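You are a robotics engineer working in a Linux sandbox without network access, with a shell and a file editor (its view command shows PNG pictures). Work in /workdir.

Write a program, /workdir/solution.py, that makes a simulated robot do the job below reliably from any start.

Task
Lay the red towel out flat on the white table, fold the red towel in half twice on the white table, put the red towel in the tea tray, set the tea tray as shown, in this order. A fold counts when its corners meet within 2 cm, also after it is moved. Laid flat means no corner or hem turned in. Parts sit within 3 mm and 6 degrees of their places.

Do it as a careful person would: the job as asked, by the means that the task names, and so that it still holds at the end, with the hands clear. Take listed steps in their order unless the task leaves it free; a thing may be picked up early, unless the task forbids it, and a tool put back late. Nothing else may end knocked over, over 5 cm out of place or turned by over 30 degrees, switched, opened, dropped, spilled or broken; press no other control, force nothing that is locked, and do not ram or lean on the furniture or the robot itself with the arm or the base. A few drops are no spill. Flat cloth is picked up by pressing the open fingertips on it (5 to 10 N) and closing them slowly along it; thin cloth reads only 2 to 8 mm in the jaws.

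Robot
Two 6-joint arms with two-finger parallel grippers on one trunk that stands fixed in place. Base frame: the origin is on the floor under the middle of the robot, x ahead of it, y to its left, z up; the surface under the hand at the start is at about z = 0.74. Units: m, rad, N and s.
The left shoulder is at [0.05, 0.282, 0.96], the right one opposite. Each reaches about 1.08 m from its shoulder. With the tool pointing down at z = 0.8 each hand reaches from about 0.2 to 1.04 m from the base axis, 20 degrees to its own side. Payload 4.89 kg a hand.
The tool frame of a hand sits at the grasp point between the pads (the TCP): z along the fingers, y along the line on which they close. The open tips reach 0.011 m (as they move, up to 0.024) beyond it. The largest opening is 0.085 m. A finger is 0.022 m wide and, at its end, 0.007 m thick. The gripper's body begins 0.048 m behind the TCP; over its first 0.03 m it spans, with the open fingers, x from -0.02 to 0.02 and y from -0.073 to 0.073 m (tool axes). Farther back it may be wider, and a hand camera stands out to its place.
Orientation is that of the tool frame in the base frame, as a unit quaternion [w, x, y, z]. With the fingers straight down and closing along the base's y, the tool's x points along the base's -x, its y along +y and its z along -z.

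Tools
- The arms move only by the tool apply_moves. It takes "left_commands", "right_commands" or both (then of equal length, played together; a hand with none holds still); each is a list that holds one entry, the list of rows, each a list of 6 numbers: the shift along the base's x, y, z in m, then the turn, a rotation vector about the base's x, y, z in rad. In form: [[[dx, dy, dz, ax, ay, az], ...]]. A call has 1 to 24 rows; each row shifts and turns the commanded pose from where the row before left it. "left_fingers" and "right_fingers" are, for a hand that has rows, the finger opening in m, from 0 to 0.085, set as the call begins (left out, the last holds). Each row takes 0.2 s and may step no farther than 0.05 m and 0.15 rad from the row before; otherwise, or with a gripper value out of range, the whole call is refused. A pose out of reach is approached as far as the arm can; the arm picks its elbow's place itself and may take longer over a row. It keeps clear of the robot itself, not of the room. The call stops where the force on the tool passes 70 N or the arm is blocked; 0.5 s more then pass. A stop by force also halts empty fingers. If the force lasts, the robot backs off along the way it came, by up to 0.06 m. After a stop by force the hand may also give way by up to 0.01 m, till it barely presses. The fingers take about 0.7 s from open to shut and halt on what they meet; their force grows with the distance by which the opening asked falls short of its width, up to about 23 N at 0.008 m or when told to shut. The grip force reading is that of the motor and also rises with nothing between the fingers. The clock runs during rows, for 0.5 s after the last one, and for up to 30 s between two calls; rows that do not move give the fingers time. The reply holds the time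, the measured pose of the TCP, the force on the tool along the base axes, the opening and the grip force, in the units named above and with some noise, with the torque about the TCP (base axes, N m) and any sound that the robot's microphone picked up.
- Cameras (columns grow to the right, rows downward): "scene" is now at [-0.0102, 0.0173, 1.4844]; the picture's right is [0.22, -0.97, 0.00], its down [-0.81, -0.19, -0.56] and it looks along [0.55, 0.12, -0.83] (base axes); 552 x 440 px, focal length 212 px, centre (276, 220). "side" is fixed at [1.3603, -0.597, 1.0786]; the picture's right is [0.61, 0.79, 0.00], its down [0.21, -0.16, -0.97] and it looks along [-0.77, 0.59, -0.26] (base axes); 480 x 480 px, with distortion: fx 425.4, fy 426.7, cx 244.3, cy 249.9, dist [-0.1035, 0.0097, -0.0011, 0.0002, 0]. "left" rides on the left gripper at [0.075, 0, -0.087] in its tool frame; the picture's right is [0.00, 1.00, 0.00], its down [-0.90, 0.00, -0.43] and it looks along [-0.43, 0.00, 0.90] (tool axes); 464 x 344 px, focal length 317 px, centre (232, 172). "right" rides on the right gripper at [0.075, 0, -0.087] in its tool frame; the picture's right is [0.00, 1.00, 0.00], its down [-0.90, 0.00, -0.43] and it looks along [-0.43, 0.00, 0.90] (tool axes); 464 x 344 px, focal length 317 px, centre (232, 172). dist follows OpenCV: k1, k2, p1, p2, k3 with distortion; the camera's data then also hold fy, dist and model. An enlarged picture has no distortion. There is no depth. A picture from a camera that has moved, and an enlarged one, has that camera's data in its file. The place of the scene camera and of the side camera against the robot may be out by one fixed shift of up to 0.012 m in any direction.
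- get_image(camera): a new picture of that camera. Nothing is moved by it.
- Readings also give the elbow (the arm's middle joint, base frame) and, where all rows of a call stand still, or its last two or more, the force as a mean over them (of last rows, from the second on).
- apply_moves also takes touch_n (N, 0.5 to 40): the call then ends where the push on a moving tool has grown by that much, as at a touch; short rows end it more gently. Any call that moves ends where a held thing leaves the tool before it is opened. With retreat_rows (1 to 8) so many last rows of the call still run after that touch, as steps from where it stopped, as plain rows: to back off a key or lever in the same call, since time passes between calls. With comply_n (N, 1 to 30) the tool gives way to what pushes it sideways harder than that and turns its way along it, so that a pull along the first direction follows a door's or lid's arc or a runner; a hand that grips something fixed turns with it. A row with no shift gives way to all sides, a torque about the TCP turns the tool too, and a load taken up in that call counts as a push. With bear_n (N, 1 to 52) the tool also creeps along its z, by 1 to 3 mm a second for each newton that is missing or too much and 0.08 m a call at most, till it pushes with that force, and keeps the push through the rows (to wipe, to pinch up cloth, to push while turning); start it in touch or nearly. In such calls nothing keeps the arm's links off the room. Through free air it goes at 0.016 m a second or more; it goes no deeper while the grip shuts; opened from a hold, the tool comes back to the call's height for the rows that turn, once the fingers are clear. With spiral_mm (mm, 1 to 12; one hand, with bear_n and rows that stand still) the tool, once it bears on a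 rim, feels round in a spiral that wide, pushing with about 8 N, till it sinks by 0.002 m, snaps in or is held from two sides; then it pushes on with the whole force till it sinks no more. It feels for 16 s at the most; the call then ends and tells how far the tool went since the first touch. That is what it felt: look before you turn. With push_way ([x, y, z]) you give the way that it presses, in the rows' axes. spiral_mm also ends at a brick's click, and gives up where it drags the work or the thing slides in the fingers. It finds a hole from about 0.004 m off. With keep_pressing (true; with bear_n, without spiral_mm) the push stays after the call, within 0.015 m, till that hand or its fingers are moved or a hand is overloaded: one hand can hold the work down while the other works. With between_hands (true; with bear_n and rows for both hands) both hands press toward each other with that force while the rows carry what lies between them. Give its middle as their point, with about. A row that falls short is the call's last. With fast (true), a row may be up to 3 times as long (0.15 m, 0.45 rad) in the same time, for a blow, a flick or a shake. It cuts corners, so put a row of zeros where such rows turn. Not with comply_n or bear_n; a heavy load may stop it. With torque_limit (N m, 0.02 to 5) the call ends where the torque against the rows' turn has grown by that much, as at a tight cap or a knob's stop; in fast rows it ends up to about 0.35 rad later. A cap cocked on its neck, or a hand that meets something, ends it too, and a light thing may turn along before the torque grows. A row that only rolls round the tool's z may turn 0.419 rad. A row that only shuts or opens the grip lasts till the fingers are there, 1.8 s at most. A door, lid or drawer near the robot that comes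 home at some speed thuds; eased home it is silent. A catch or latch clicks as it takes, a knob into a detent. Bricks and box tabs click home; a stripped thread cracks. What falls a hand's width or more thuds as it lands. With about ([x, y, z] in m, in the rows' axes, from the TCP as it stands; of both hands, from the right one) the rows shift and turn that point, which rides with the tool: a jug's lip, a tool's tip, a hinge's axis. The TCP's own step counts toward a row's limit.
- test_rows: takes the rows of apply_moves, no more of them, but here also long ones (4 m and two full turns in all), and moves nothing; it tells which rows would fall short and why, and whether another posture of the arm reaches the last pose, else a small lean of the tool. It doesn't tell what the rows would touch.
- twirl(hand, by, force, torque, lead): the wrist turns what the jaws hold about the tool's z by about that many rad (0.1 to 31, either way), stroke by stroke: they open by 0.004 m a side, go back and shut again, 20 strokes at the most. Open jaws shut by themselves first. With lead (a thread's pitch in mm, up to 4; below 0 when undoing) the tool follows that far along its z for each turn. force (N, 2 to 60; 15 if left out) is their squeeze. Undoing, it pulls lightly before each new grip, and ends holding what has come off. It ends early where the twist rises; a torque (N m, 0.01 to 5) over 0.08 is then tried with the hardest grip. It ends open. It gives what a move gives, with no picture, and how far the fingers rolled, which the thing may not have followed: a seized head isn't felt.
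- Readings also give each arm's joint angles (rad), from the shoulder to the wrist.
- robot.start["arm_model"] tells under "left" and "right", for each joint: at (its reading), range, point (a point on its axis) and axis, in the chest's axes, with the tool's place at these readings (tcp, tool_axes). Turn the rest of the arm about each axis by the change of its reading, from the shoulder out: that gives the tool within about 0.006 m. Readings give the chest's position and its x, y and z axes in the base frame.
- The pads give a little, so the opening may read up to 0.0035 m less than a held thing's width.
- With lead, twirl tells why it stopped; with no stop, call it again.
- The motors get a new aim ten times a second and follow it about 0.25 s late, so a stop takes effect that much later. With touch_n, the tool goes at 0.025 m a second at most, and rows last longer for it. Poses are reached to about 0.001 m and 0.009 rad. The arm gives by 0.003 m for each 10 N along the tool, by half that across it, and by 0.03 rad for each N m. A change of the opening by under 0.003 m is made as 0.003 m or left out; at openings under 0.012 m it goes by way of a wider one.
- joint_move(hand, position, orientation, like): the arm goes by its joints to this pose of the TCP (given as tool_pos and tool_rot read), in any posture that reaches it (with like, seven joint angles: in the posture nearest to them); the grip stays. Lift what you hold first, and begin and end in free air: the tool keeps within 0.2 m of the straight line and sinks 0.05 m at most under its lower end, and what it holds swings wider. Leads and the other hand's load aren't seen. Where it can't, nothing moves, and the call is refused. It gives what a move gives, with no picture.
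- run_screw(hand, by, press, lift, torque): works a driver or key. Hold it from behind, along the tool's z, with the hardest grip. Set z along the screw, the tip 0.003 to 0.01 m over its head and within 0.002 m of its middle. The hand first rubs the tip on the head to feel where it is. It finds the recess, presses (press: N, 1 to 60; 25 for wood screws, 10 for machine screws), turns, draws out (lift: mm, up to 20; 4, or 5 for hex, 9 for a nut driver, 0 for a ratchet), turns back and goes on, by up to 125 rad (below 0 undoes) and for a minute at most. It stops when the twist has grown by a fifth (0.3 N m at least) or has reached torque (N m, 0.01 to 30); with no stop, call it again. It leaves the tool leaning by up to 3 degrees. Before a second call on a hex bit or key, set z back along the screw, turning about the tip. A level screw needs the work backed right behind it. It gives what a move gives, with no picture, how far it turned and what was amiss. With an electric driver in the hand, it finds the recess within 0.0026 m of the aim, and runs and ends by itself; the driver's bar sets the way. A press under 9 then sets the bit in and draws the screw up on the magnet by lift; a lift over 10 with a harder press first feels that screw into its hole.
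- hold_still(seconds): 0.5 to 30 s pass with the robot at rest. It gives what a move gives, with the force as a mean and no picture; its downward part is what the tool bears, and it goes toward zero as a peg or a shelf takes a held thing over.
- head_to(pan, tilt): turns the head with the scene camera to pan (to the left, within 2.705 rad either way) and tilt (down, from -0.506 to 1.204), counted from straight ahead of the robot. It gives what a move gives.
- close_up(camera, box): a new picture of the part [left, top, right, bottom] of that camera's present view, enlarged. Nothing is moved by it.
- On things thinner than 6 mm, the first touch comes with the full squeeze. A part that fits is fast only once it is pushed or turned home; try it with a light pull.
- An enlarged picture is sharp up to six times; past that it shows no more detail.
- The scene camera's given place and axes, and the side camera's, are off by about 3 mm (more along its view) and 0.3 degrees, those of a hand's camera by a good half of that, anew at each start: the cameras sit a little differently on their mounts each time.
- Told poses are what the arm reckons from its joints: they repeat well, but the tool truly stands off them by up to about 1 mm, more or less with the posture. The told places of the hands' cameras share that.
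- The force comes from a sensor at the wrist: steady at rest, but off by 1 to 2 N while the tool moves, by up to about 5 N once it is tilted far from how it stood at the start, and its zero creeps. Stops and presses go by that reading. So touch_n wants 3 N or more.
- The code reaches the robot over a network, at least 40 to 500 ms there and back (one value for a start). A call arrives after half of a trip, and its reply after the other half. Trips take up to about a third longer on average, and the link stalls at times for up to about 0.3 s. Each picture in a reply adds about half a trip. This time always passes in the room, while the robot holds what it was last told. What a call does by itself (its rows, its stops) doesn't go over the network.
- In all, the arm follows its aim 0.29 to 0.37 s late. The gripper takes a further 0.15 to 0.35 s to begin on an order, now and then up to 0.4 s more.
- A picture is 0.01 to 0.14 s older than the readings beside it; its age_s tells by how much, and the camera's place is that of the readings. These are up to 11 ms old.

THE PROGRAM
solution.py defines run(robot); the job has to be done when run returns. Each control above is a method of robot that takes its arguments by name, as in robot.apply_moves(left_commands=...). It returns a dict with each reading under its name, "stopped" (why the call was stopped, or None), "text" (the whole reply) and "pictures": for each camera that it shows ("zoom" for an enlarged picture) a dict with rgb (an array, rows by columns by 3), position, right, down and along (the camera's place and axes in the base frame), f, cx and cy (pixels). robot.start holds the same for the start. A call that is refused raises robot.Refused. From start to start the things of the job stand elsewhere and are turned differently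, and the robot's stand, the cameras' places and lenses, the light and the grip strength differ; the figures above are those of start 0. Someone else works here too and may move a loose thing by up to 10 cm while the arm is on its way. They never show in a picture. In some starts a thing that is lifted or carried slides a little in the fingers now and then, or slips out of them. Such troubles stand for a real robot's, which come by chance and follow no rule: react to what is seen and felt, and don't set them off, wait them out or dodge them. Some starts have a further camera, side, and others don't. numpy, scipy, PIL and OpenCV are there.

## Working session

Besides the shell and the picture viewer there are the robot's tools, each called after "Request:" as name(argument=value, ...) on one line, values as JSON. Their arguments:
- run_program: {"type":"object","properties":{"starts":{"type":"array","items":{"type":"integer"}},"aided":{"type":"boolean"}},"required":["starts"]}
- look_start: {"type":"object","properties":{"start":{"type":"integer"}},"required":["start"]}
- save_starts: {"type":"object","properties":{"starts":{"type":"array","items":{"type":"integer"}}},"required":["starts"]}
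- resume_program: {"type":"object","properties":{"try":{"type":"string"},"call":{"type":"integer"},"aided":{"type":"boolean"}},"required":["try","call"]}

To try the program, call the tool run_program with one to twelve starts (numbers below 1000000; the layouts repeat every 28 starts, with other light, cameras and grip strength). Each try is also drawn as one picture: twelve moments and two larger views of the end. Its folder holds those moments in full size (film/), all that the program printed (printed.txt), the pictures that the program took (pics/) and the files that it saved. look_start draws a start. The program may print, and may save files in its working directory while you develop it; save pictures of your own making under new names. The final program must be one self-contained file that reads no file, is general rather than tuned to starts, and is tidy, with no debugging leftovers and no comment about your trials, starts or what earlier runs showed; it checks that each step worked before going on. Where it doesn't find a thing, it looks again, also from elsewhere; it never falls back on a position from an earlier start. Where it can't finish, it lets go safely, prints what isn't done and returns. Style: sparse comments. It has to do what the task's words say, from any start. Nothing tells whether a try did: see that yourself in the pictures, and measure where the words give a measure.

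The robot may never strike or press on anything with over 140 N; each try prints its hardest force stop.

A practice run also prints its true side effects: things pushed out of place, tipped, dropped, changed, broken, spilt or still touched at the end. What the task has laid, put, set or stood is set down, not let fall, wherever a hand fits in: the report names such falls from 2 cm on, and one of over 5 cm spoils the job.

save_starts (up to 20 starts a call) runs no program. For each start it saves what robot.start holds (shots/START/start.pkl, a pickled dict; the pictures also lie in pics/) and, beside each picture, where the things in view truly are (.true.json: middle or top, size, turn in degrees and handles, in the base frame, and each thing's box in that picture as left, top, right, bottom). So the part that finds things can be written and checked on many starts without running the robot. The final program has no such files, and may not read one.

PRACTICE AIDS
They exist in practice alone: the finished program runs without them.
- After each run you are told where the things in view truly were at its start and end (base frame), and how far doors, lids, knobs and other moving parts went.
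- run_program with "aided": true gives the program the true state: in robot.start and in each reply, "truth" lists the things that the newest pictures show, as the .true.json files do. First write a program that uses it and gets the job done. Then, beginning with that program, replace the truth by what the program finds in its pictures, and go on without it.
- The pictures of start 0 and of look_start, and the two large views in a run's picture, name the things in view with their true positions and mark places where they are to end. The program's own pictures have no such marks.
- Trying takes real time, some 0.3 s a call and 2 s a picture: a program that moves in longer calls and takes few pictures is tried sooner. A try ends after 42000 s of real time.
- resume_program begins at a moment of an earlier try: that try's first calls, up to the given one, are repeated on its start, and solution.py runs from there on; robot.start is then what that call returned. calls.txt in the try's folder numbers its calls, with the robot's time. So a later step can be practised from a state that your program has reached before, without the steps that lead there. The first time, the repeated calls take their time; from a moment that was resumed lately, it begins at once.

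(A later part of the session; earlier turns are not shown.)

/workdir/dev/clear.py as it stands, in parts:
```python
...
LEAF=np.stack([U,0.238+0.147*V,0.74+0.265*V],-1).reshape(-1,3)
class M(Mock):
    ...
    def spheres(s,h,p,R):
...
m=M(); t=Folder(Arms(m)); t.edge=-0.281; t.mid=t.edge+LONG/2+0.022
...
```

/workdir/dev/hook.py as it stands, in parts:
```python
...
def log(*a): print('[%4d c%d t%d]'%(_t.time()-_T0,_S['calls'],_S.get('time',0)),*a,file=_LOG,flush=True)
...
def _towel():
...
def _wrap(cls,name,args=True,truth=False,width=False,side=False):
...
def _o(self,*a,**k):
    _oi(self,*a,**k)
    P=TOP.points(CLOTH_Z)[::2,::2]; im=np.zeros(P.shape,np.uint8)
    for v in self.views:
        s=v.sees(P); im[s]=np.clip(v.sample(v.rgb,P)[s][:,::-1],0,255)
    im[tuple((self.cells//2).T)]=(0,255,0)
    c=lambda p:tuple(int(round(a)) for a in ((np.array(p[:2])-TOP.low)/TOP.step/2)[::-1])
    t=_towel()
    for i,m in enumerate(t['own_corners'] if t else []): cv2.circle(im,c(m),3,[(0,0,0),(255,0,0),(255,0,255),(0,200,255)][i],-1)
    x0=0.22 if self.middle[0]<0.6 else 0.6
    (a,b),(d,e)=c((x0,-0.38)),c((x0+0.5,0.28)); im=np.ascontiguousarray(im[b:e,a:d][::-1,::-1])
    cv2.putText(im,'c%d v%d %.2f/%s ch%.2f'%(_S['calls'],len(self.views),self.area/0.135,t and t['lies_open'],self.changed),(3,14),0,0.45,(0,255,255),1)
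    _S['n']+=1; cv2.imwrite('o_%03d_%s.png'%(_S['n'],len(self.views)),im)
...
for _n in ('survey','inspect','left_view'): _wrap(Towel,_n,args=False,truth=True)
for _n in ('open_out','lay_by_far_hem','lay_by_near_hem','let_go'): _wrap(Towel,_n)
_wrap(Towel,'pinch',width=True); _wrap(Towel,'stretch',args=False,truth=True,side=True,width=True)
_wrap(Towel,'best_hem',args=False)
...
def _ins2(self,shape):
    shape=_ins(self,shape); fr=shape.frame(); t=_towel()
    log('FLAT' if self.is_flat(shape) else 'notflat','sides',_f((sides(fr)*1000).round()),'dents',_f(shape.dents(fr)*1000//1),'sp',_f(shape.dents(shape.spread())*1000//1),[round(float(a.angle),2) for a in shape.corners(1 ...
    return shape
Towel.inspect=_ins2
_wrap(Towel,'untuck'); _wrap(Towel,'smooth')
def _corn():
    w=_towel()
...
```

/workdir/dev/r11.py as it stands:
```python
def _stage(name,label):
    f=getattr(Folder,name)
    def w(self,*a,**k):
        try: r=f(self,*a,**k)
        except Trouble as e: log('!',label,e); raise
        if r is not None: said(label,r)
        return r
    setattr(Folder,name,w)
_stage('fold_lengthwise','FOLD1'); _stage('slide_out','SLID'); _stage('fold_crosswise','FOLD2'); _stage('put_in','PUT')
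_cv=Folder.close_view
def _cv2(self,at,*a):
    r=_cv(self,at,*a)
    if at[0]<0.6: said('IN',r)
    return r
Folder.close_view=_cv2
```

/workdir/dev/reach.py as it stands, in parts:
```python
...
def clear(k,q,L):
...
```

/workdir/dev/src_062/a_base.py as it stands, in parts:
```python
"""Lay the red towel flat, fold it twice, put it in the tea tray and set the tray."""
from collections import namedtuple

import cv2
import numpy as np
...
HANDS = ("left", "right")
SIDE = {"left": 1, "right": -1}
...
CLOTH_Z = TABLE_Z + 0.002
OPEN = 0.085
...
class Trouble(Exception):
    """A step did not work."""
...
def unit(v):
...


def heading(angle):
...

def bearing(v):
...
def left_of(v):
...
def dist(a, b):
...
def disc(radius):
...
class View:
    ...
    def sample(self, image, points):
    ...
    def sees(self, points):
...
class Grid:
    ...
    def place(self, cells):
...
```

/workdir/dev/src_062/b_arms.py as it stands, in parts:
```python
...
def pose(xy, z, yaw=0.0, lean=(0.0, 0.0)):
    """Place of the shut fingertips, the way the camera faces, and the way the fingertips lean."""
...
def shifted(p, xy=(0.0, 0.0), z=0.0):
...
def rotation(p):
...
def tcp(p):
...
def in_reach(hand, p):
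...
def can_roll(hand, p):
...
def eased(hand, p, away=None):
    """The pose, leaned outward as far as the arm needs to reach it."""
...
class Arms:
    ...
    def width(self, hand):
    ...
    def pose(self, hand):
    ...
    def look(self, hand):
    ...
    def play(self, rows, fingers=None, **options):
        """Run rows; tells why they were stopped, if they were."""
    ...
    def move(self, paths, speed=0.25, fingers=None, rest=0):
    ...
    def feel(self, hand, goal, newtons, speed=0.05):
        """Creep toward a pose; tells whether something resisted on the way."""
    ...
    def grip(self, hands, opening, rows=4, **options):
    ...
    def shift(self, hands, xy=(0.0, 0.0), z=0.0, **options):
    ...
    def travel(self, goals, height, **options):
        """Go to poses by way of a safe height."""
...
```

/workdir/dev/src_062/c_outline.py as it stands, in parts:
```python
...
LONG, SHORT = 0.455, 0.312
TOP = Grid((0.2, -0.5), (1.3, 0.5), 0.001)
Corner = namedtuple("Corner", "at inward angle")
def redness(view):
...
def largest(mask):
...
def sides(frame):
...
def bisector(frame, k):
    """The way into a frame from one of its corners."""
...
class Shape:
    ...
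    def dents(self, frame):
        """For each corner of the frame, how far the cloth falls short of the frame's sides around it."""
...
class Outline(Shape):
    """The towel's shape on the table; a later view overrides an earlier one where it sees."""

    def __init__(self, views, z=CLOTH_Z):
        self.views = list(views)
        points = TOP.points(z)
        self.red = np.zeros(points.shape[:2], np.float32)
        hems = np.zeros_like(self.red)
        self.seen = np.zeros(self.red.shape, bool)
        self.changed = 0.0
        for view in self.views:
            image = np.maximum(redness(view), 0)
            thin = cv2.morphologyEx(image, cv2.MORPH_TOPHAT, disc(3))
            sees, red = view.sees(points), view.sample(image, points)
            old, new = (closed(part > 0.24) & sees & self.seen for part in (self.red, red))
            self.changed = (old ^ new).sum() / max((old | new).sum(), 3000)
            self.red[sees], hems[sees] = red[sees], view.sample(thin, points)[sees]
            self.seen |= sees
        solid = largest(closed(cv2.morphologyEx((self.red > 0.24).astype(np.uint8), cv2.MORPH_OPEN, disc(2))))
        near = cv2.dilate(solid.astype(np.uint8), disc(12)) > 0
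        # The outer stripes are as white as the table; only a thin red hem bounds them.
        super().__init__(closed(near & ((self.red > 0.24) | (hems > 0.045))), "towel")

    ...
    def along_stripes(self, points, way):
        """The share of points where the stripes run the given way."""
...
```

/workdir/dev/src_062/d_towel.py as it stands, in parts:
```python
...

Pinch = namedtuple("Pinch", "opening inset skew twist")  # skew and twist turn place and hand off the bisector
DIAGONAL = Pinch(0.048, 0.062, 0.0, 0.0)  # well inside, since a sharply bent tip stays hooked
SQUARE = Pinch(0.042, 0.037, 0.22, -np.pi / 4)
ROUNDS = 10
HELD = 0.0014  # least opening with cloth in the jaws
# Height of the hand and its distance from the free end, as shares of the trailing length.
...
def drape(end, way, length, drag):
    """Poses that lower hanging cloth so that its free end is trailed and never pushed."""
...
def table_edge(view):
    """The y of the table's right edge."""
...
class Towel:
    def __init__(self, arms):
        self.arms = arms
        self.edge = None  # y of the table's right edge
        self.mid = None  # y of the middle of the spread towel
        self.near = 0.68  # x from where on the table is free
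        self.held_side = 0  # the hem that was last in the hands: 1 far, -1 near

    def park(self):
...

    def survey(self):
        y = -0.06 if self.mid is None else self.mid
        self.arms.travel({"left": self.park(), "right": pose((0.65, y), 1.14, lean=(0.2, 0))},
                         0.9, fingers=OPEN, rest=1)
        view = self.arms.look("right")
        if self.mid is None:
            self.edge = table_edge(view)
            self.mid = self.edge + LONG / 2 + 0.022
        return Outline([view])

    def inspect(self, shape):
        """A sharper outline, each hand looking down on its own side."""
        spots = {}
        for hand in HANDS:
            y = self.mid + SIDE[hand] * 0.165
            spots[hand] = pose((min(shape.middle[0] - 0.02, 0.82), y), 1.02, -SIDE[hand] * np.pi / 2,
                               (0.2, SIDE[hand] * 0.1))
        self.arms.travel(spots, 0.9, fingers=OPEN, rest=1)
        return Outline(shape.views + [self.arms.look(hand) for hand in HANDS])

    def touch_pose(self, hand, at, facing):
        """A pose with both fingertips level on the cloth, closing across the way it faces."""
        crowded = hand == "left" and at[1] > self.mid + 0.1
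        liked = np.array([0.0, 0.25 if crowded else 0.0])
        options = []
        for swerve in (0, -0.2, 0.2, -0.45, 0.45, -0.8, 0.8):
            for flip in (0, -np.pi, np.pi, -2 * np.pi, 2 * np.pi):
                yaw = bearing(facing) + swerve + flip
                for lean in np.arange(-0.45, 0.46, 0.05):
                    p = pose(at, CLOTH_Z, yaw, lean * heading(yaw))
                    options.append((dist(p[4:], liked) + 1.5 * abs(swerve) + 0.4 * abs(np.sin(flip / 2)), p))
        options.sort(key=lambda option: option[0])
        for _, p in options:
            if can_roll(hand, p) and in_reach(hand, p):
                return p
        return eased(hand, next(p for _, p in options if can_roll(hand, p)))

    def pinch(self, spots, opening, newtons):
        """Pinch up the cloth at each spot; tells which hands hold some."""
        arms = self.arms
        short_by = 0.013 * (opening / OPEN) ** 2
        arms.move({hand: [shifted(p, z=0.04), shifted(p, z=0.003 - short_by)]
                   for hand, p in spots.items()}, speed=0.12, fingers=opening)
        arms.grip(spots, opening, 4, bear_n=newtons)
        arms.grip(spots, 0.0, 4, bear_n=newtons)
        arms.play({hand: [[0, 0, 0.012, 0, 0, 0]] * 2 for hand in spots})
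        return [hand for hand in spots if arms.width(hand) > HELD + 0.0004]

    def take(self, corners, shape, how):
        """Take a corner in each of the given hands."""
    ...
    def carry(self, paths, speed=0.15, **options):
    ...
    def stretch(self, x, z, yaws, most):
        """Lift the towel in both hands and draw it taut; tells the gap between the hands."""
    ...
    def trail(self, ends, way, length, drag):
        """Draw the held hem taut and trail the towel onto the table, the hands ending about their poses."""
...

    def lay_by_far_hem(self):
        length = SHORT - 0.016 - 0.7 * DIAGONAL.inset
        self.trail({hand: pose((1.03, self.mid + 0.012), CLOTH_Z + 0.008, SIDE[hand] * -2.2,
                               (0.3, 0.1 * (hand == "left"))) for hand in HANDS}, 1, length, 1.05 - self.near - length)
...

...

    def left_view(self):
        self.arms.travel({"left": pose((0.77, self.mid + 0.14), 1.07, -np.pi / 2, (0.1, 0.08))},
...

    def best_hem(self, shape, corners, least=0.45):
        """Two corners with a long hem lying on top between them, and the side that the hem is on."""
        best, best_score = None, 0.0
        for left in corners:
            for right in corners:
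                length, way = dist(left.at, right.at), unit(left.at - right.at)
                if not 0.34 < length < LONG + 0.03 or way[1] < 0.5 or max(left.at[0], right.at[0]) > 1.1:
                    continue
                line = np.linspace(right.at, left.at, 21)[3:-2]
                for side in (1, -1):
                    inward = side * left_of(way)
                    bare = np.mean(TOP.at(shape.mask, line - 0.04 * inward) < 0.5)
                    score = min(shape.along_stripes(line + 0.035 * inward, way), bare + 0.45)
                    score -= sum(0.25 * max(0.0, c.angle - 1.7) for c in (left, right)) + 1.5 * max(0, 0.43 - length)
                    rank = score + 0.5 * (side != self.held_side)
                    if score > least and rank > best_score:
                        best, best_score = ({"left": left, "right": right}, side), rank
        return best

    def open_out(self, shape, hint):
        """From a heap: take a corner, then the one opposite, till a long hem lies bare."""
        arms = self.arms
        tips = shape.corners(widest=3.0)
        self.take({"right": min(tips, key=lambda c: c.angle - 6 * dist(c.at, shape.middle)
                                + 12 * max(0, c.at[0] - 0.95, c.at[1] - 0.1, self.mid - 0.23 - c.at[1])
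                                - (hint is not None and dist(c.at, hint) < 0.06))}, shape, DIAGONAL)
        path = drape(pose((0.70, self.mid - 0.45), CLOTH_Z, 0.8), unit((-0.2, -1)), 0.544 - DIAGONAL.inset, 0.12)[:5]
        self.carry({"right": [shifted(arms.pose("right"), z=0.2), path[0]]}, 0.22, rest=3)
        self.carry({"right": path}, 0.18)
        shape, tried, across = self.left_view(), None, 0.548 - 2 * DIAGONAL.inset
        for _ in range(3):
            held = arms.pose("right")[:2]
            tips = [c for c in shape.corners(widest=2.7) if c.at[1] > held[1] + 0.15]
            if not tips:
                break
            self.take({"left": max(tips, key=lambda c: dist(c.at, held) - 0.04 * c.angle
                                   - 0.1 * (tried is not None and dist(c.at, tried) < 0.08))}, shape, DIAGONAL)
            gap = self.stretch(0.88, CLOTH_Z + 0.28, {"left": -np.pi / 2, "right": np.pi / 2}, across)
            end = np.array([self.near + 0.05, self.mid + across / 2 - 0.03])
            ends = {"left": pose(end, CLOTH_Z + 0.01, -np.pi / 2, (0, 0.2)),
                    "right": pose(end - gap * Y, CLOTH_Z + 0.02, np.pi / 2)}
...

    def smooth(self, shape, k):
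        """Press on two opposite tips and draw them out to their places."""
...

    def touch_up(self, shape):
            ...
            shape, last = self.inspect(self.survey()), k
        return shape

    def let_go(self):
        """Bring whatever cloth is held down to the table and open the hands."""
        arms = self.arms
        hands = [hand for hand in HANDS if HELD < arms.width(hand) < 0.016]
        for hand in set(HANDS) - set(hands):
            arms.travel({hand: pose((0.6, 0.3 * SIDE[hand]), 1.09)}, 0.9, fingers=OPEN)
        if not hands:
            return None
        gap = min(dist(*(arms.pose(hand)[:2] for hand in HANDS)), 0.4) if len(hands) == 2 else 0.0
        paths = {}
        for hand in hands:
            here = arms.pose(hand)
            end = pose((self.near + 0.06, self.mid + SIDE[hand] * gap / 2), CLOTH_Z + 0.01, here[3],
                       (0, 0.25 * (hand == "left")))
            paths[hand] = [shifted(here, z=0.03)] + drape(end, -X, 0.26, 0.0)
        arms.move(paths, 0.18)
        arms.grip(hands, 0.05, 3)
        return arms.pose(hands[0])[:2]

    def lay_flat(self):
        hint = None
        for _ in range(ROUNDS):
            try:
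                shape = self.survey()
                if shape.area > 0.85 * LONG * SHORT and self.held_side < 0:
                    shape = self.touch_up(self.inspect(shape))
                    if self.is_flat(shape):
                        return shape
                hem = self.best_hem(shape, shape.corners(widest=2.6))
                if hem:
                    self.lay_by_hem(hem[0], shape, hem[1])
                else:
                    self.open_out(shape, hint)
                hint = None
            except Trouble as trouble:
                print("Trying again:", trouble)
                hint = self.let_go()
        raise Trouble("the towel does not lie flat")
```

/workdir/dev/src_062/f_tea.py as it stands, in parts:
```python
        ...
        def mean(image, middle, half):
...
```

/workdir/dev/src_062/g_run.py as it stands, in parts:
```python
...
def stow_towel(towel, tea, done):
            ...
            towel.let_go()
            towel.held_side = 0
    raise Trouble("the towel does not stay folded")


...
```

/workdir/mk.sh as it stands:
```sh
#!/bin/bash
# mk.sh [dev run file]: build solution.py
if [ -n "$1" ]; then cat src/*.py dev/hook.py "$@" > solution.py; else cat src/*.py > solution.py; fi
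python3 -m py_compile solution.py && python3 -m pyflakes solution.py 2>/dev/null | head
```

```bash
cd /workdir; cat > /tmp/c1.py <<'E'
def clr(p):
    R=rotation(p); m.q['left']=None
    return min((np.linalg.norm(LEAF-c,axis=1).min()-rad,n) for c,rad,n in m.spheres('left',tcp(p),R))
print('133:',clr(pose((0.959,0.138),0.742,-1.477,(0.033,-0.348))), clr(pose((0.959,0.138),0.78,-1.477,(0.033,-0.348))))
print('old far',clr(pose((1.03,0.165),0.75,-2.2,(0.3,0.1))),'new',clr(pose((1.0,0.165),0.75,-2.2,(0.3,0.35))))
for y in (0.0,0.08,0.13,0.18,0.23):
    for x in (0.7,0.8,0.9,1.0):
        out=[]
        for ly in (-0.35,-0.15,0,0.2,0.35):
            p=eased('left',pose((x,y),0.742,-1.57,(0,ly)),X); c=clr(p); out.append('%3d%s/%.1f'%(1000*c[0],c[1][0:2],p[4]))
        print(y,x,' '.join(out))
E
python3 dev/clear.py "$(cat /tmp/c1.py)"
```

```text
133: (np.float64(-0.028942561146755235), 'fore') (np.float64(-0.008512762716593493), 'fore')
old far (np.float64(-0.021972454479561847), 'fore') new (np.float64(-0.002325266596832215), 'fore')
0.0 0.7  45w1/0.0  96w1/0.0 133w1/0.0 174fo/0.0 181fo/0.0
0.0 0.8  64w1/0.0 111fo/0.0 127fo/0.0 125fo/0.0 119fo/0.0
0.0 0.9  41fo/0.0  55fo/0.1  67fo/0.1  88fo/0.2  98fo/0.3
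0.0 1.0  17fo/0.4  38fo/0.5  50fo/0.6  58fo/0.8  34fo/0.9
0.08 0.7 -15w1/0.0  32w1/0.0  67w1/0.0 112w1/0.0 142w1/0.0
0.08 0.8   5w1/0.0  49w1/0.0  84w1/0.0 119fo/0.0 127fo/0.0
0.08 0.9  14fo/0.0  45fo/0.0  46fo/0.0  63fo/0.1  72fo/0.1
0.08 1.0 -11fo/0.3  10fo/0.3  24fo/0.4  42fo/0.5  51fo/0.6
0.13 0.7 -46w1/0.0  -6w1/0.0  27w1/0.0  70w1/0.0  99w1/0.0
0.13 0.8 -19fo/0.0  11w1/0.0  44w1/0.0  86w1/0.0 112fo/0.0
0.13 0.9  -7fo/0.0  23fo/0.0  44fo/0.0  45fo/0.0  55fo/0.1
0.13 1.0 -35fo/0.2  -3fo/0.3  14fo/0.3  24fo/0.4  36fo/0.5
0.18 0.7 -45w1/0.0 -42w1/0.0 -11w1/0.0  29w1/0.0  57w1/0.0
0.18 0.8 -29w1/0.0 -17w1/0.0   6w1/0.0  46w1/0.0  74w1/0.0
0.18 0.9 -10fo/0.0   0fo/0.0  21fo/0.0  44fo/0.0  45fo/0.0
0.18 1.0 -28fo/0.2 -28fo/0.2  -9fo/0.2  14fo/0.3  22fo/0.4
0.23 0.7 -43w1/0.0 -47w1/0.0 -47w1/0.0 -10w1/0.0  16w1/0.0
0.23 0.8 -33w1/0.0 -29w1/0.0 -20w1/0.0   7w1/0.0  33w1/0.0
0.23 0.9  15fo/0.0  -1fo/0.0   0fo/0.0  21fo/0.0  36fo/0.0
0.23 1.0   3fo/0.1 -26fo/0.2 -31fo/0.2  -9fo/0.2   3fo/0.3
```

```bash
cd /workdir; cat > /tmp/c1.py <<'E'
def clr(p):
    R=rotation(p); m.q['left']=None
    return min((np.linalg.norm(LEAF-c,axis=1).min()-rad,n) for c,rad,n in m.spheres('left',tcp(p),R))
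for y in (0.13,0.18):
  for x in (0.97,1.0):
    for lx in (0.3,0.45,0.6,0.75,0.9):
        out=[]
        for ly in (0,0.2,0.35,0.5):
            p=pose((x,y),0.75,-1.57,(lx,ly)); c=clr(p); out.append('%3d%s%s'%(1000*c[0],c[1][0:2],' ' if in_reach('left',p) else '!'))
        print(y,x,lx,' '.join(out))
E
python3 dev/clear.py "$(cat /tmp/c1.py)"
```

```text
0.13 0.97 0.3  34fo   42fo   37fo!  30fo!
0.13 0.97 0.45  29fo   58fo   62fo   58fo 
0.13 0.97 0.6  19fo   50fo   70fo   70fo 
0.13 0.97 0.75   2fo   36fo   57fo   72fo 
0.13 0.97 0.9 -16fo   17fo   39fo   56fo 
0.13 1.0 0.3   8fo!   0fo!  35fo!  33fo!
0.13 1.0 0.45  24fo   36fo   33fo!  13fo!
0.13 1.0 0.6  16fo   46fo   50fo   45fo 
0.13 1.0 0.75   3fo   34fo   53fo   51fo 
0.13 1.0 0.9  -9fo   19fo   37fo   47fo 
0.18 0.97 0.3   6fo   34fo   41fo   34fo 
0.18 0.97 0.45  -4fo   28fo   49fo   56fo 
0.18 0.97 0.6 -13fo   17fo   37fo   53fo 
0.18 0.97 0.75 -33fo    0fo   21fo   39fo 
0.18 0.97 0.9 -43fo  -21fo    1fo   19fo 
0.18 1.0 0.3  -2fo    8fo!  -1fo!   8fo!
0.18 1.0 0.45  -2fo   24fo   33fo   28fo 
0.18 1.0 0.6 -16fo   15fo   34fo   42fo 
0.18 1.0 0.75 -29fo    0fo   20fo   35fo 
0.18 1.0 0.9 -42fo  -14fo    4fo   17fo 
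```

```bash
cd /workdir; python3 - <<'E'
import re
s=open('src/c_outline.py').read()
s=s.replace('''"""The towel's shape on the table; a later view overrides an earlier one where it sees."""''','''"""The towel's shape on the table, each cell taken from the nearest view that sees it."""''')
old=s[s.index("        self.seen = np.zeros(self.red.shape, bool)"):s.index("        solid = largest(")]
new='''        nearest = np.full(self.red.shape, np.inf)
        for view in self.views:
            image = np.maximum(redness(view), 0)
            thin = cv2.morphologyEx(image, cv2.MORPH_TOPHAT, disc(3))
            away = np.linalg.norm(points - view.origin, axis=2)
            used = view.sees(points) & (away < nearest)
            self.red[used], hems[used] = view.sample(image, points)[used], view.sample(thin, points)[used]
            nearest[used] = away[used]
        self.seen = np.isfinite(nearest)
'''
s=s.replace(old,new)
open('src/c_outline.py','w').write(s)

s=open('src/d_towel.py').read()
s=s.replace('''Pinch = namedtuple("Pinch", "opening inset skew twist")  # skew and twist turn place and hand off the bisector
DIAGONAL = Pinch(0.048, 0.062, 0.0, 0.0)  # well inside, since a sharply bent tip stays hooked
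SQUARE = Pinch(0.042, 0.037, 0.22, -np.pi / 4)
ROUNDS = 10
''','''# skew and twist turn place and hand off a corner's bisector; yaw and trailing length are those of the laying
Pinch = namedtuple("Pinch", "opening inset skew twist yaw trailing")
DIAGONAL = Pinch(0.048, 0.062, 0.0, 0.0, 2.3, SHORT - 0.06)  # well inside, since a sharply bent tip stays hooked
SQUARE = Pinch(0.042, 0.037, 0.22, -np.pi / 4, np.pi / 2, SHORT - 0.04)
NEAR, FAR = 0.68, 0.99  # the free stretch of the table along x, from the tea set to the end of reach
ROUNDS = 24
''')
s=s.replace('''        self.near = 0.68  # x from where on the table is free
        self.held_side = 0  # the hem that was last in the hands: 1 far, -1 near
''','''        self.tried = []  # corners by which opening out was begun in vain
''')
s=s.replace("self.near","NEAR")
a=s.index("    def survey(self):"); b=s.index("    def inspect(self")
s=s[:a]+'''    def is_free(self, at):
        """Whether a hand can come down there without meeting the tea set or missing the table."""
        return NEAR - 0.015 - 0.06 * (at[1] < self.edge + 0.3) < at[0] < 1.1 and 0 < at[1] - self.edge < 0.54

    def survey(self):
        """The towel's outline, with further looks from elsewhere while it is not on the free stretch."""
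        views = []
        for x, aside in ((0.65, 0.0), (0.36, -0.08), (0.8, 0.12)):
            y = aside + (-0.06 if self.mid is None else self.mid)
            self.arms.travel({"left": self.park(), "right": pose((x, y), 1.14, lean=(0.2, 0))},
                             0.95, fingers=OPEN, rest=1)
            views.append(self.arms.look("right"))
            try:
                if self.mid is None:
                    self.edge = table_edge(views[-1])
                    self.mid = self.edge + LONG / 2 + 0.022
                shape = Outline(views)
            except Trouble as trouble:
                print("Looking again:", trouble)
                continue
            if len(views) > 1 or shape.middle[0] > NEAR + 0.04:
                return shape
        raise Trouble("the towel is not in sight")

'''+s[b:]
a=s.index("    def touch_pose(self"); b=s.index("    def pinch(self")
s=s[:a]+'''    def touch_pose(self, hand, at, facing):
        """A pose with both fingertips level on the cloth, closing across the way it faces."""
        # The left wrist has to lean away from the leaflet that stands beside the table's free stretch.
        least = min(0.4, 3.5 * (at[1] - self.mid - 0.155) + 1.8 * max(0.0, at[0] - 0.9)) if hand == "left" else -1.0
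        liked = np.array([0.0, max(0.0, least + 0.1)])
        options = []
        for swerve in (0, -0.2, 0.2, -0.45, 0.45, -0.8, 0.8):
            for flip in (0, -np.pi, np.pi, -2 * np.pi, 2 * np.pi):
                yaw = bearing(facing) + swerve + flip
                for lean in np.arange(-0.5, 0.51, 0.05):
                    p = pose(at, CLOTH_Z, yaw, lean * heading(yaw))
                    if p[5] > least:
                        options.append((dist(p[4:], liked) + 1.5 * abs(swerve) + 0.4 * abs(np.sin(flip / 2)), p))
        options = [p for _, p in sorted(options, key=lambda option: option[0]) if can_roll(hand, p)]
        if not options or not self.is_free(at):
            raise Trouble("there is no room for the hand at a corner")
        return next((p for p in options if in_reach(hand, p)), eased(hand, options[0]))

'''+s[b:]
a=s.index("    def lay_by_far_hem(self)"); b=s.index("    def left_view(self")
s=s[:a]+'''    def lay_away(self, corners, shape, how):
        """Take a hem and carry it away, so that the opposite hem lands near and straight."""
        self.take(corners, shape, how)
        self.trail({hand: pose((FAR, self.mid + 0.012), CLOTH_Z + 0.008, -SIDE[hand] * how.yaw,
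                               (0.5, 0.4) if hand == "left" else (0.35, 0)) for hand in HANDS},
                   1, how.trailing, FAR - NEAR + 0.015 - how.trailing)
        self.arms.grip(HANDS, 0.03, 3)
        self.arms.shift(HANDS, 0.02 * X, 0.07)

    def lay_toward(self, corners, shape):
        """Take the straight near hem, trail the towel out beyond it and wipe the pinches flat."""
        arms, opening = self.arms, SQUARE.opening
        pull, back = opening / 2 + 0.015, 0.016
        self.take(corners, shape, SQUARE)
        self.trail({hand: pose((NEAR + 0.03 + pull - back, self.mid), CLOTH_Z + 0.017, -SIDE[hand] * SQUARE.yaw,
                               (0, 0.25 * (hand == "left"))) for hand in HANDS}, -1, SQUARE.trailing, 0.08)
        arms.shift(HANDS, back * X, -0.014, speed=0.05)
        for part in (0.0, 0.6, 1.0):
            arms.grip(HANDS, part * opening, 3, bear_n=6)
        arms.play({hand: [[-pull / 4, 0.001 * SIDE[hand], 0, 0, 0, 0]] * 4 for hand in HANDS}, bear_n=4)
        arms.shift(HANDS, z=0.07)

'''+s[b:]
a=s.index("    def best_hem(self"); b=s.index("    def smooth(self")
s=s[:a]+'''    def best_hem(self, shape, corners, least=0.45):
        """Two corners with a long hem lying on top between them, and whether that is a near hem."""
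        best, best_rank = None, 0.0
        for left, right in permutations(corners, 2):
            length, way = dist(left.at, right.at), unit(left.at - right.at)
            if not 0.34 < length < LONG + 0.03 or way[1] < 0.5:
                continue
            line = np.linspace(right.at, left.at, 21)[3:-2]
            for near in (True, False):
                inward = left_of(-way if near else way)
                bare = np.mean(TOP.at(shape.mask, line - 0.04 * inward) < 0.5)
                score = min(shape.along_stripes(line + 0.035 * inward, way), bare + 0.45)
                score -= sum(0.25 * max(0.0, c.angle - 1.7) for c in (left, right)) + 1.5 * max(0, 0.43 - length)
                if score > least and score + 0.5 * near > best_rank:
                    best, best_rank = ({"left": left, "right": right}, near), score + 0.5 * near
        return best

    def free_corners(self, shape, widest):
        return [c for c in shape.corners(widest=widest) if self.is_free(c.at + 0.035 * c.inward)]

    def open_out(self, shape):
        """From a heap: take a corner, then the one opposite, till a long hem lies bare."""
        arms = self.arms
        tips = self.free_corners(shape, 3.0)
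        if not tips:
            return self.fetch(shape)
        first = min(tips, key=lambda c: c.angle - 6 * dist(c.at, shape.middle)
                    + 12 * max(0, c.at[0] - 0.95, c.at[1] - 0.1, self.mid - 0.23 - c.at[1])
                    + 2 * sum(dist(c.at, at) < 0.04 for at in self.tried))
        self.tried.append(first.at)
        self.take({"right": first}, shape, DIAGONAL)
        path = drape(pose((0.70, self.mid - 0.45), CLOTH_Z, 0.8), unit((-0.2, -1)), 0.544 - DIAGONAL.inset, 0.12)[:5]
        self.carry({"right": [shifted(arms.pose("right"), z=0.2), path[0]]}, 0.22, rest=3)
        self.carry({"right": path}, 0.18)
        self.tried.clear()
        shape, dropped, across = self.left_view(), None, 0.548 - 2 * DIAGONAL.inset
        for _ in range(3):
            held = arms.pose("right")[:2]
            tips = [c for c in self.free_corners(shape, 2.7) if c.at[1] > held[1] + 0.15]
            if not tips:
                break
            self.take({"left": max(tips, key=lambda c: dist(c.at, held) - 0.04 * c.angle
                                   - 0.1 * (dropped is not None and dist(c.at, dropped) < 0.08))}, shape, DIAGONAL)
            gap = self.stretch(0.88, CLOTH_Z + 0.28, {"left": -np.pi / 2, "right": np.pi / 2}, across)
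            end = np.array([NEAR + 0.05, self.mid + across / 2 - 0.03])
            ends = {"left": pose(end, CLOTH_Z + 0.01, -np.pi / 2, (0, 0.2)),
                    "right": pose(end - gap * Y, CLOTH_Z + 0.02, np.pi / 2)}
            self.carry({hand: drape(p, -X, 0.24, 0.04) for hand, p in ends.items()})
            arms.grip(["left"], 0.05, 3)
            dropped = end if gap < across - 0.01 else None
            shape = self.left_view()
            in_hand = Corner(ends["right"][:2] - (DIAGONAL.inset - 0.01) * Y, Y, 0.0)
            hem = self.best_hem(shape, [c for c in self.free_corners(shape, 2.6)
                                        if dist(c.at, in_hand.at) > 0.12] + [in_hand], 0.2)
            if hem:
                corners = {hand: c for hand, c in hem[0].items() if c is not in_hand}
                if "right" in corners:
                    arms.grip(["right"], 0.05, 3)
                return self.lay_away(corners, shape, DIAGONAL)
        raise Trouble("no long hem came to lie bare")

    def fetch(self, shape):
        """Bring the towel back to the free stretch, held anywhere."""
        arms = self.arms
        depth = cv2.distanceTransform(shape.mask.astype(np.uint8), cv2.DIST_L2, 5)
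        depth *= (TOP.y > self.edge + 0.02) & ((TOP.y < self.edge + 0.25) | (TOP.x[:, None] > NEAR))
        if not depth.any():
            raise Trouble("the towel is out of reach")
        spot = eased("right", pose(TOP.place(np.unravel_index(depth.argmax(), depth.shape)), CLOTH_Z))
        arms.travel({"right": shifted(spot, z=0.1)}, 0.9, fingers=0.06)
        arms.feel("right", shifted(spot, z=-0.01), 6)
        for opening in (0.06, 0.0):
            arms.grip(["right"], opening, 4, bear_n=8)
        self.carry({"right": [shifted(spot, z=0.4), pose((0.8, self.mid - 0.05), CLOTH_Z + 0.4)]})
        self.let_go()

    def is_flat(self, shape, slack=0.011):
        frame = shape.frame()
        lack = np.tile([SHORT, LONG], 2) - sides(frame)
        return lack[0::2].max() < slack and lack[1::2].max() < slack + 0.004 and shape.dents(frame).max() < 0.008

    def near_hem_is_straight(self, shape):
        frame = shape.frame()
        return shape.dents(frame)[[0, 3]].max() < 0.008 and sides(frame)[3] > LONG - 0.018

'''+s[b:]
a=s.index("    def smooth(self"); b=s.index("    def let_go(self")
s=s[:a]+'''    def smooth(self, shape):
        """Press on two opposite tips and draw them out to their places."""
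        arms, frame = self.arms, shape.spread()
        k = int(np.argmax(np.linalg.norm(frame - shape.frame(), axis=1))) % 2
        spots, pulls = {}, {}
        for hand, j in zip(HANDS, (k + 2, k)):
            inward = bisector(frame, j)
            tip = shape.rim[np.argmin(shape.rim @ inward + 0.2 * np.linalg.norm(shape.rim - frame[j], axis=1))]
            at = tip + 0.013 * inward
            at[1] = max(at[1], self.edge + 0.008)
            if not self.is_free(at):
                return
            pull = frame[j] - tip - 0.005 * inward
            pull[1] = max(pull[1], self.edge + 0.004 - at[1])
            end = pose(at + pull + 0.005 * X, CLOTH_Z + 0.001, -SIDE[hand] * np.pi / 2,
                       (0.5 * (j == 2), 0.4 * (hand == "left")))
            spots[hand], pulls[hand] = shifted(eased(hand, end), -pull - 0.005 * X), pull
        arms.travel({hand: shifted(p, z=0.03) for hand, p in spots.items()}, 0.86, fingers=0.0)
        arms.move(spots, 0.08)
        arms.grip(HANDS, 0.0, 3, bear_n=4)
        count = 2 + int(max(map(np.linalg.norm, pulls.values())) / 0.008)
        arms.play({hand: [[*(pull / count), 0, 0, 0, 0]] * count for hand, pull in pulls.items()}, bear_n=4)
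        arms.shift(HANDS, z=0.07)

'''+s[b:]
a=s.index("    def let_go(self")
s=s[:a]+'''    def let_go(self):
        """Bring whatever cloth is held down to the table and open the hands."""
        arms = self.arms
        hands = [hand for hand in HANDS if HELD < arms.width(hand) < 0.016]
        for hand in set(HANDS) - set(hands):
            arms.travel({hand: pose((0.6, 0.27 * SIDE[hand]), 1.09)}, 0.95, fingers=OPEN)
        if not hands:
            return
        gap = min(dist(*(arms.pose(hand)[:2] for hand in HANDS)), 0.4) if len(hands) == 2 else 0.0
        paths = {}
        for hand in hands:
            here = arms.pose(hand)
            end = pose((NEAR + 0.06, self.mid + SIDE[hand] * gap / 2), CLOTH_Z + 0.015, here[3],
                       (0, 0.25 * (hand == "left")))
            paths[hand] = [shifted(here, z=max(0.03, 1.0 - here[2]))] + drape(end, -X, 0.2, 0.0)
        arms.move(paths, 0.18)
        arms.grip(hands, 0.05, 3)

    def lay_flat(self):
        """Turn the towel over by its near hem till that hem lands straight, then lay it out by that hem."""
        lays, last = 0, None
        for _ in range(ROUNDS):
            try:
                shape = self.survey()
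                spread = shape.area > 0.75 * LONG * SHORT
                if spread:
                    shape = self.inspect(shape)
                    if self.is_flat(shape):
                        return shape
                hem = self.best_hem(shape, self.free_corners(shape, 2.6)) if lays < 7 else None
                lays = lays + 1 if hem else 0
                if spread and last == "toward" and self.is_flat(shape, 0.03):
                    last = "smooth"
                    self.smooth(shape)
                elif not hem:
                    last = "away"
                    self.open_out(shape)
                elif not hem[1] or max(c.at[0] for c in hem[0].values()) > 0.88:
                    last = "away"
                    self.lay_away(hem[0], shape, DIAGONAL)
                elif spread and last == "away" and self.near_hem_is_straight(shape):
                    last = "toward"
                    self.lay_toward(hem[0], shape)
                else:
                    last = "away"
                    self.lay_away(hem[0], shape, SQUARE)
            except Trouble as trouble:
                print("Trying again:", trouble)
                lays += 2
                self.let_go()
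        raise Trouble("the towel does not lie flat")
'''
open('src/d_towel.py','w').write(s)
s=open('src/e_fold.py').read().replace("self.near","NEAR"); open('src/e_fold.py','w').write(s)
s=open('src/a_base.py').read().replace("from collections import namedtuple\n","from collections import namedtuple\nfrom itertools import permutations\n"); open('src/a_base.py','w').write(s)
s=open('src/g_run.py').read().replace("            towel.held_side = 0\n",""); open('src/g_run.py','w').write(s)

s=open('dev/hook.py').read()
s=s.replace(" ch%.2f'%(_S['calls'],len(self.views),self.area/0.135,t and t['lies_open'],self.changed)","'%(_S['calls'],len(self.views),self.area/0.135,t and t['lies_open'])")
s=s.replace("('open_out','lay_by_far_hem','lay_by_near_hem','let_go')","('open_out','let_go','fetch','smooth')").replace("_wrap(Towel,'untuck'); _wrap(Towel,'smooth')\n",'''_la=Towel.lay_away; _lt=Towel.lay_toward
def _la2(self,c,s,how): log('LAY','far' if how is DIAGONAL else 'over'); return _la(self,c,s,how)
def _lt2(self,c,s): log('LAY near'); return _lt(self,c,s)
Towel.lay_away=_la2; Towel.lay_toward=_lt2
def _depths(shape):
    w=_towel()
    if not w: return ''
    c=np.array(w['own_corners']); fr=shape.frame()
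    ins=cv2.distanceTransform(shape.mask.astype(np.uint8),cv2.DIST_L2,5)
    _,idx=optimize.linear_sum_assignment(np.linalg.norm(fr[:,None]-c[None,:,:2],axis=2))
    c=c[idx]
    return 'in %s z %s d %s'%(TOP.at(ins,c[:,:2]).round().astype(int).tolist(),((c[:,2]-0.74)*1000).round().astype(int).tolist(),(sides(c)*1000).astype(int).tolist())
''')
a=s.index("    log('FLAT' if"); b=s.index("    return shape\nTowel.inspect")
s=s[:a]+"    if shape.area>0.6*LONG*SHORT: log('ST',(sides(fr)*1000).round().astype(int).tolist(),(shape.dents(fr)*1000).astype(int).tolist(),_depths(shape),'FLAT' if self.is_flat(shape) else 'G' if self.near_hem_is_straight(shape) else 'b')\n"+s[b:]
s=s.replace("width=True); _wrap(Towel,'stretch',args=False,truth=True,side=True,width=True)","width=True); _wrap(Towel,'stretch',args=False,width=True)")
open('dev/hook.py','w').write(s)
E
cat > fl.sh <<'E'
#!/bin/bash
for d in runs/$1_start*$2; do echo "## ${d#*start} $(tail -1 $d/log.txt | cut -c1-11)"; grep -E "\] (ST|LAY|FOLD|SLID|IN |> open|> let_go|> smooth|> fetch|> stand_up|SPIRAL|! [^ ]* | *stop:|< pinch \[(left|right|)\] )" $d/log.txt | sed -E 's/^\[ *[0-9]* (c[0-9]*) t[0-9]*\]/\1/; s/, /,/g; s/ O\([0-9.]*\)//; s/ None//; s/; the commanded.*//; s/LAY //; s/c[0-9]* < pinch \[(.?)[a-z]*\].*/p\1/; s/\.0([],])/\1/g; s/ at \[[^]]*\] sides//; s/ \([-0-9,]*\)//g; s/ top 0\./ t/; s/ dents//; s/SPIRAL.*/spiral/' | cut -c1-120 | awk '/ ST /{sub(/^c[0-9]* ST/,""); printf "%s\n",$0; next}{printf "%s|",$0}'; echo; done
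E
./mk.sh dev/r11.py dev/r12.py; cat > /tmp/c1.py <<'E'
m.rect=(0.72,0.99,-0.26,0.19); ROUNDS=3
s=t.survey(); h=t.best_hem(s,t.free_corners(s,2.6)); print(h[1]); s=t.inspect(s)
t.lay_away(h[0],s,SQUARE); t.lay_toward(h[0],s); t.lay_away(h[0],s,DIAGONAL)
m.rect=(0.685,0.985,-0.26,0.19); s=t.inspect(t.survey()); t.smooth(s)
try: t.open_out(s)
except Trouble as e: print(e)
t.let_go()
m.rect=(0.3,0.5,-0.26,-0.1); s=t.survey(); t.open_out(s)
E
timeout 550 python3 dev/clear.py "$(cat /tmp/c1.py)"; tail -5 /tmp/mock/log.txt | cut -c1-200
```

```text
True
Looking again: the towel is not in sight
_c1:1478 (np.float64(0.042), 'left', 'fore', array([0.974, 0.178, 0.762]))
[  12 c100 t171] < survey O(0.186)  
[  12 c100 t171] > open_out O(0.186)
[  12 c100 t171] > fetch O(0.186)
[  12 c102 t176]    stop: touch
[  12 c106 t185] > let_go
```

```bash
cd /workdir; ./mk.sh dev/r11.py dev/r12.py; grep -c "" solution.py; tail -3 solution.py
```

```text
1497
    return r
Folder.close_view=_cv2
TeaSet.set_tray=lambda self:None
```

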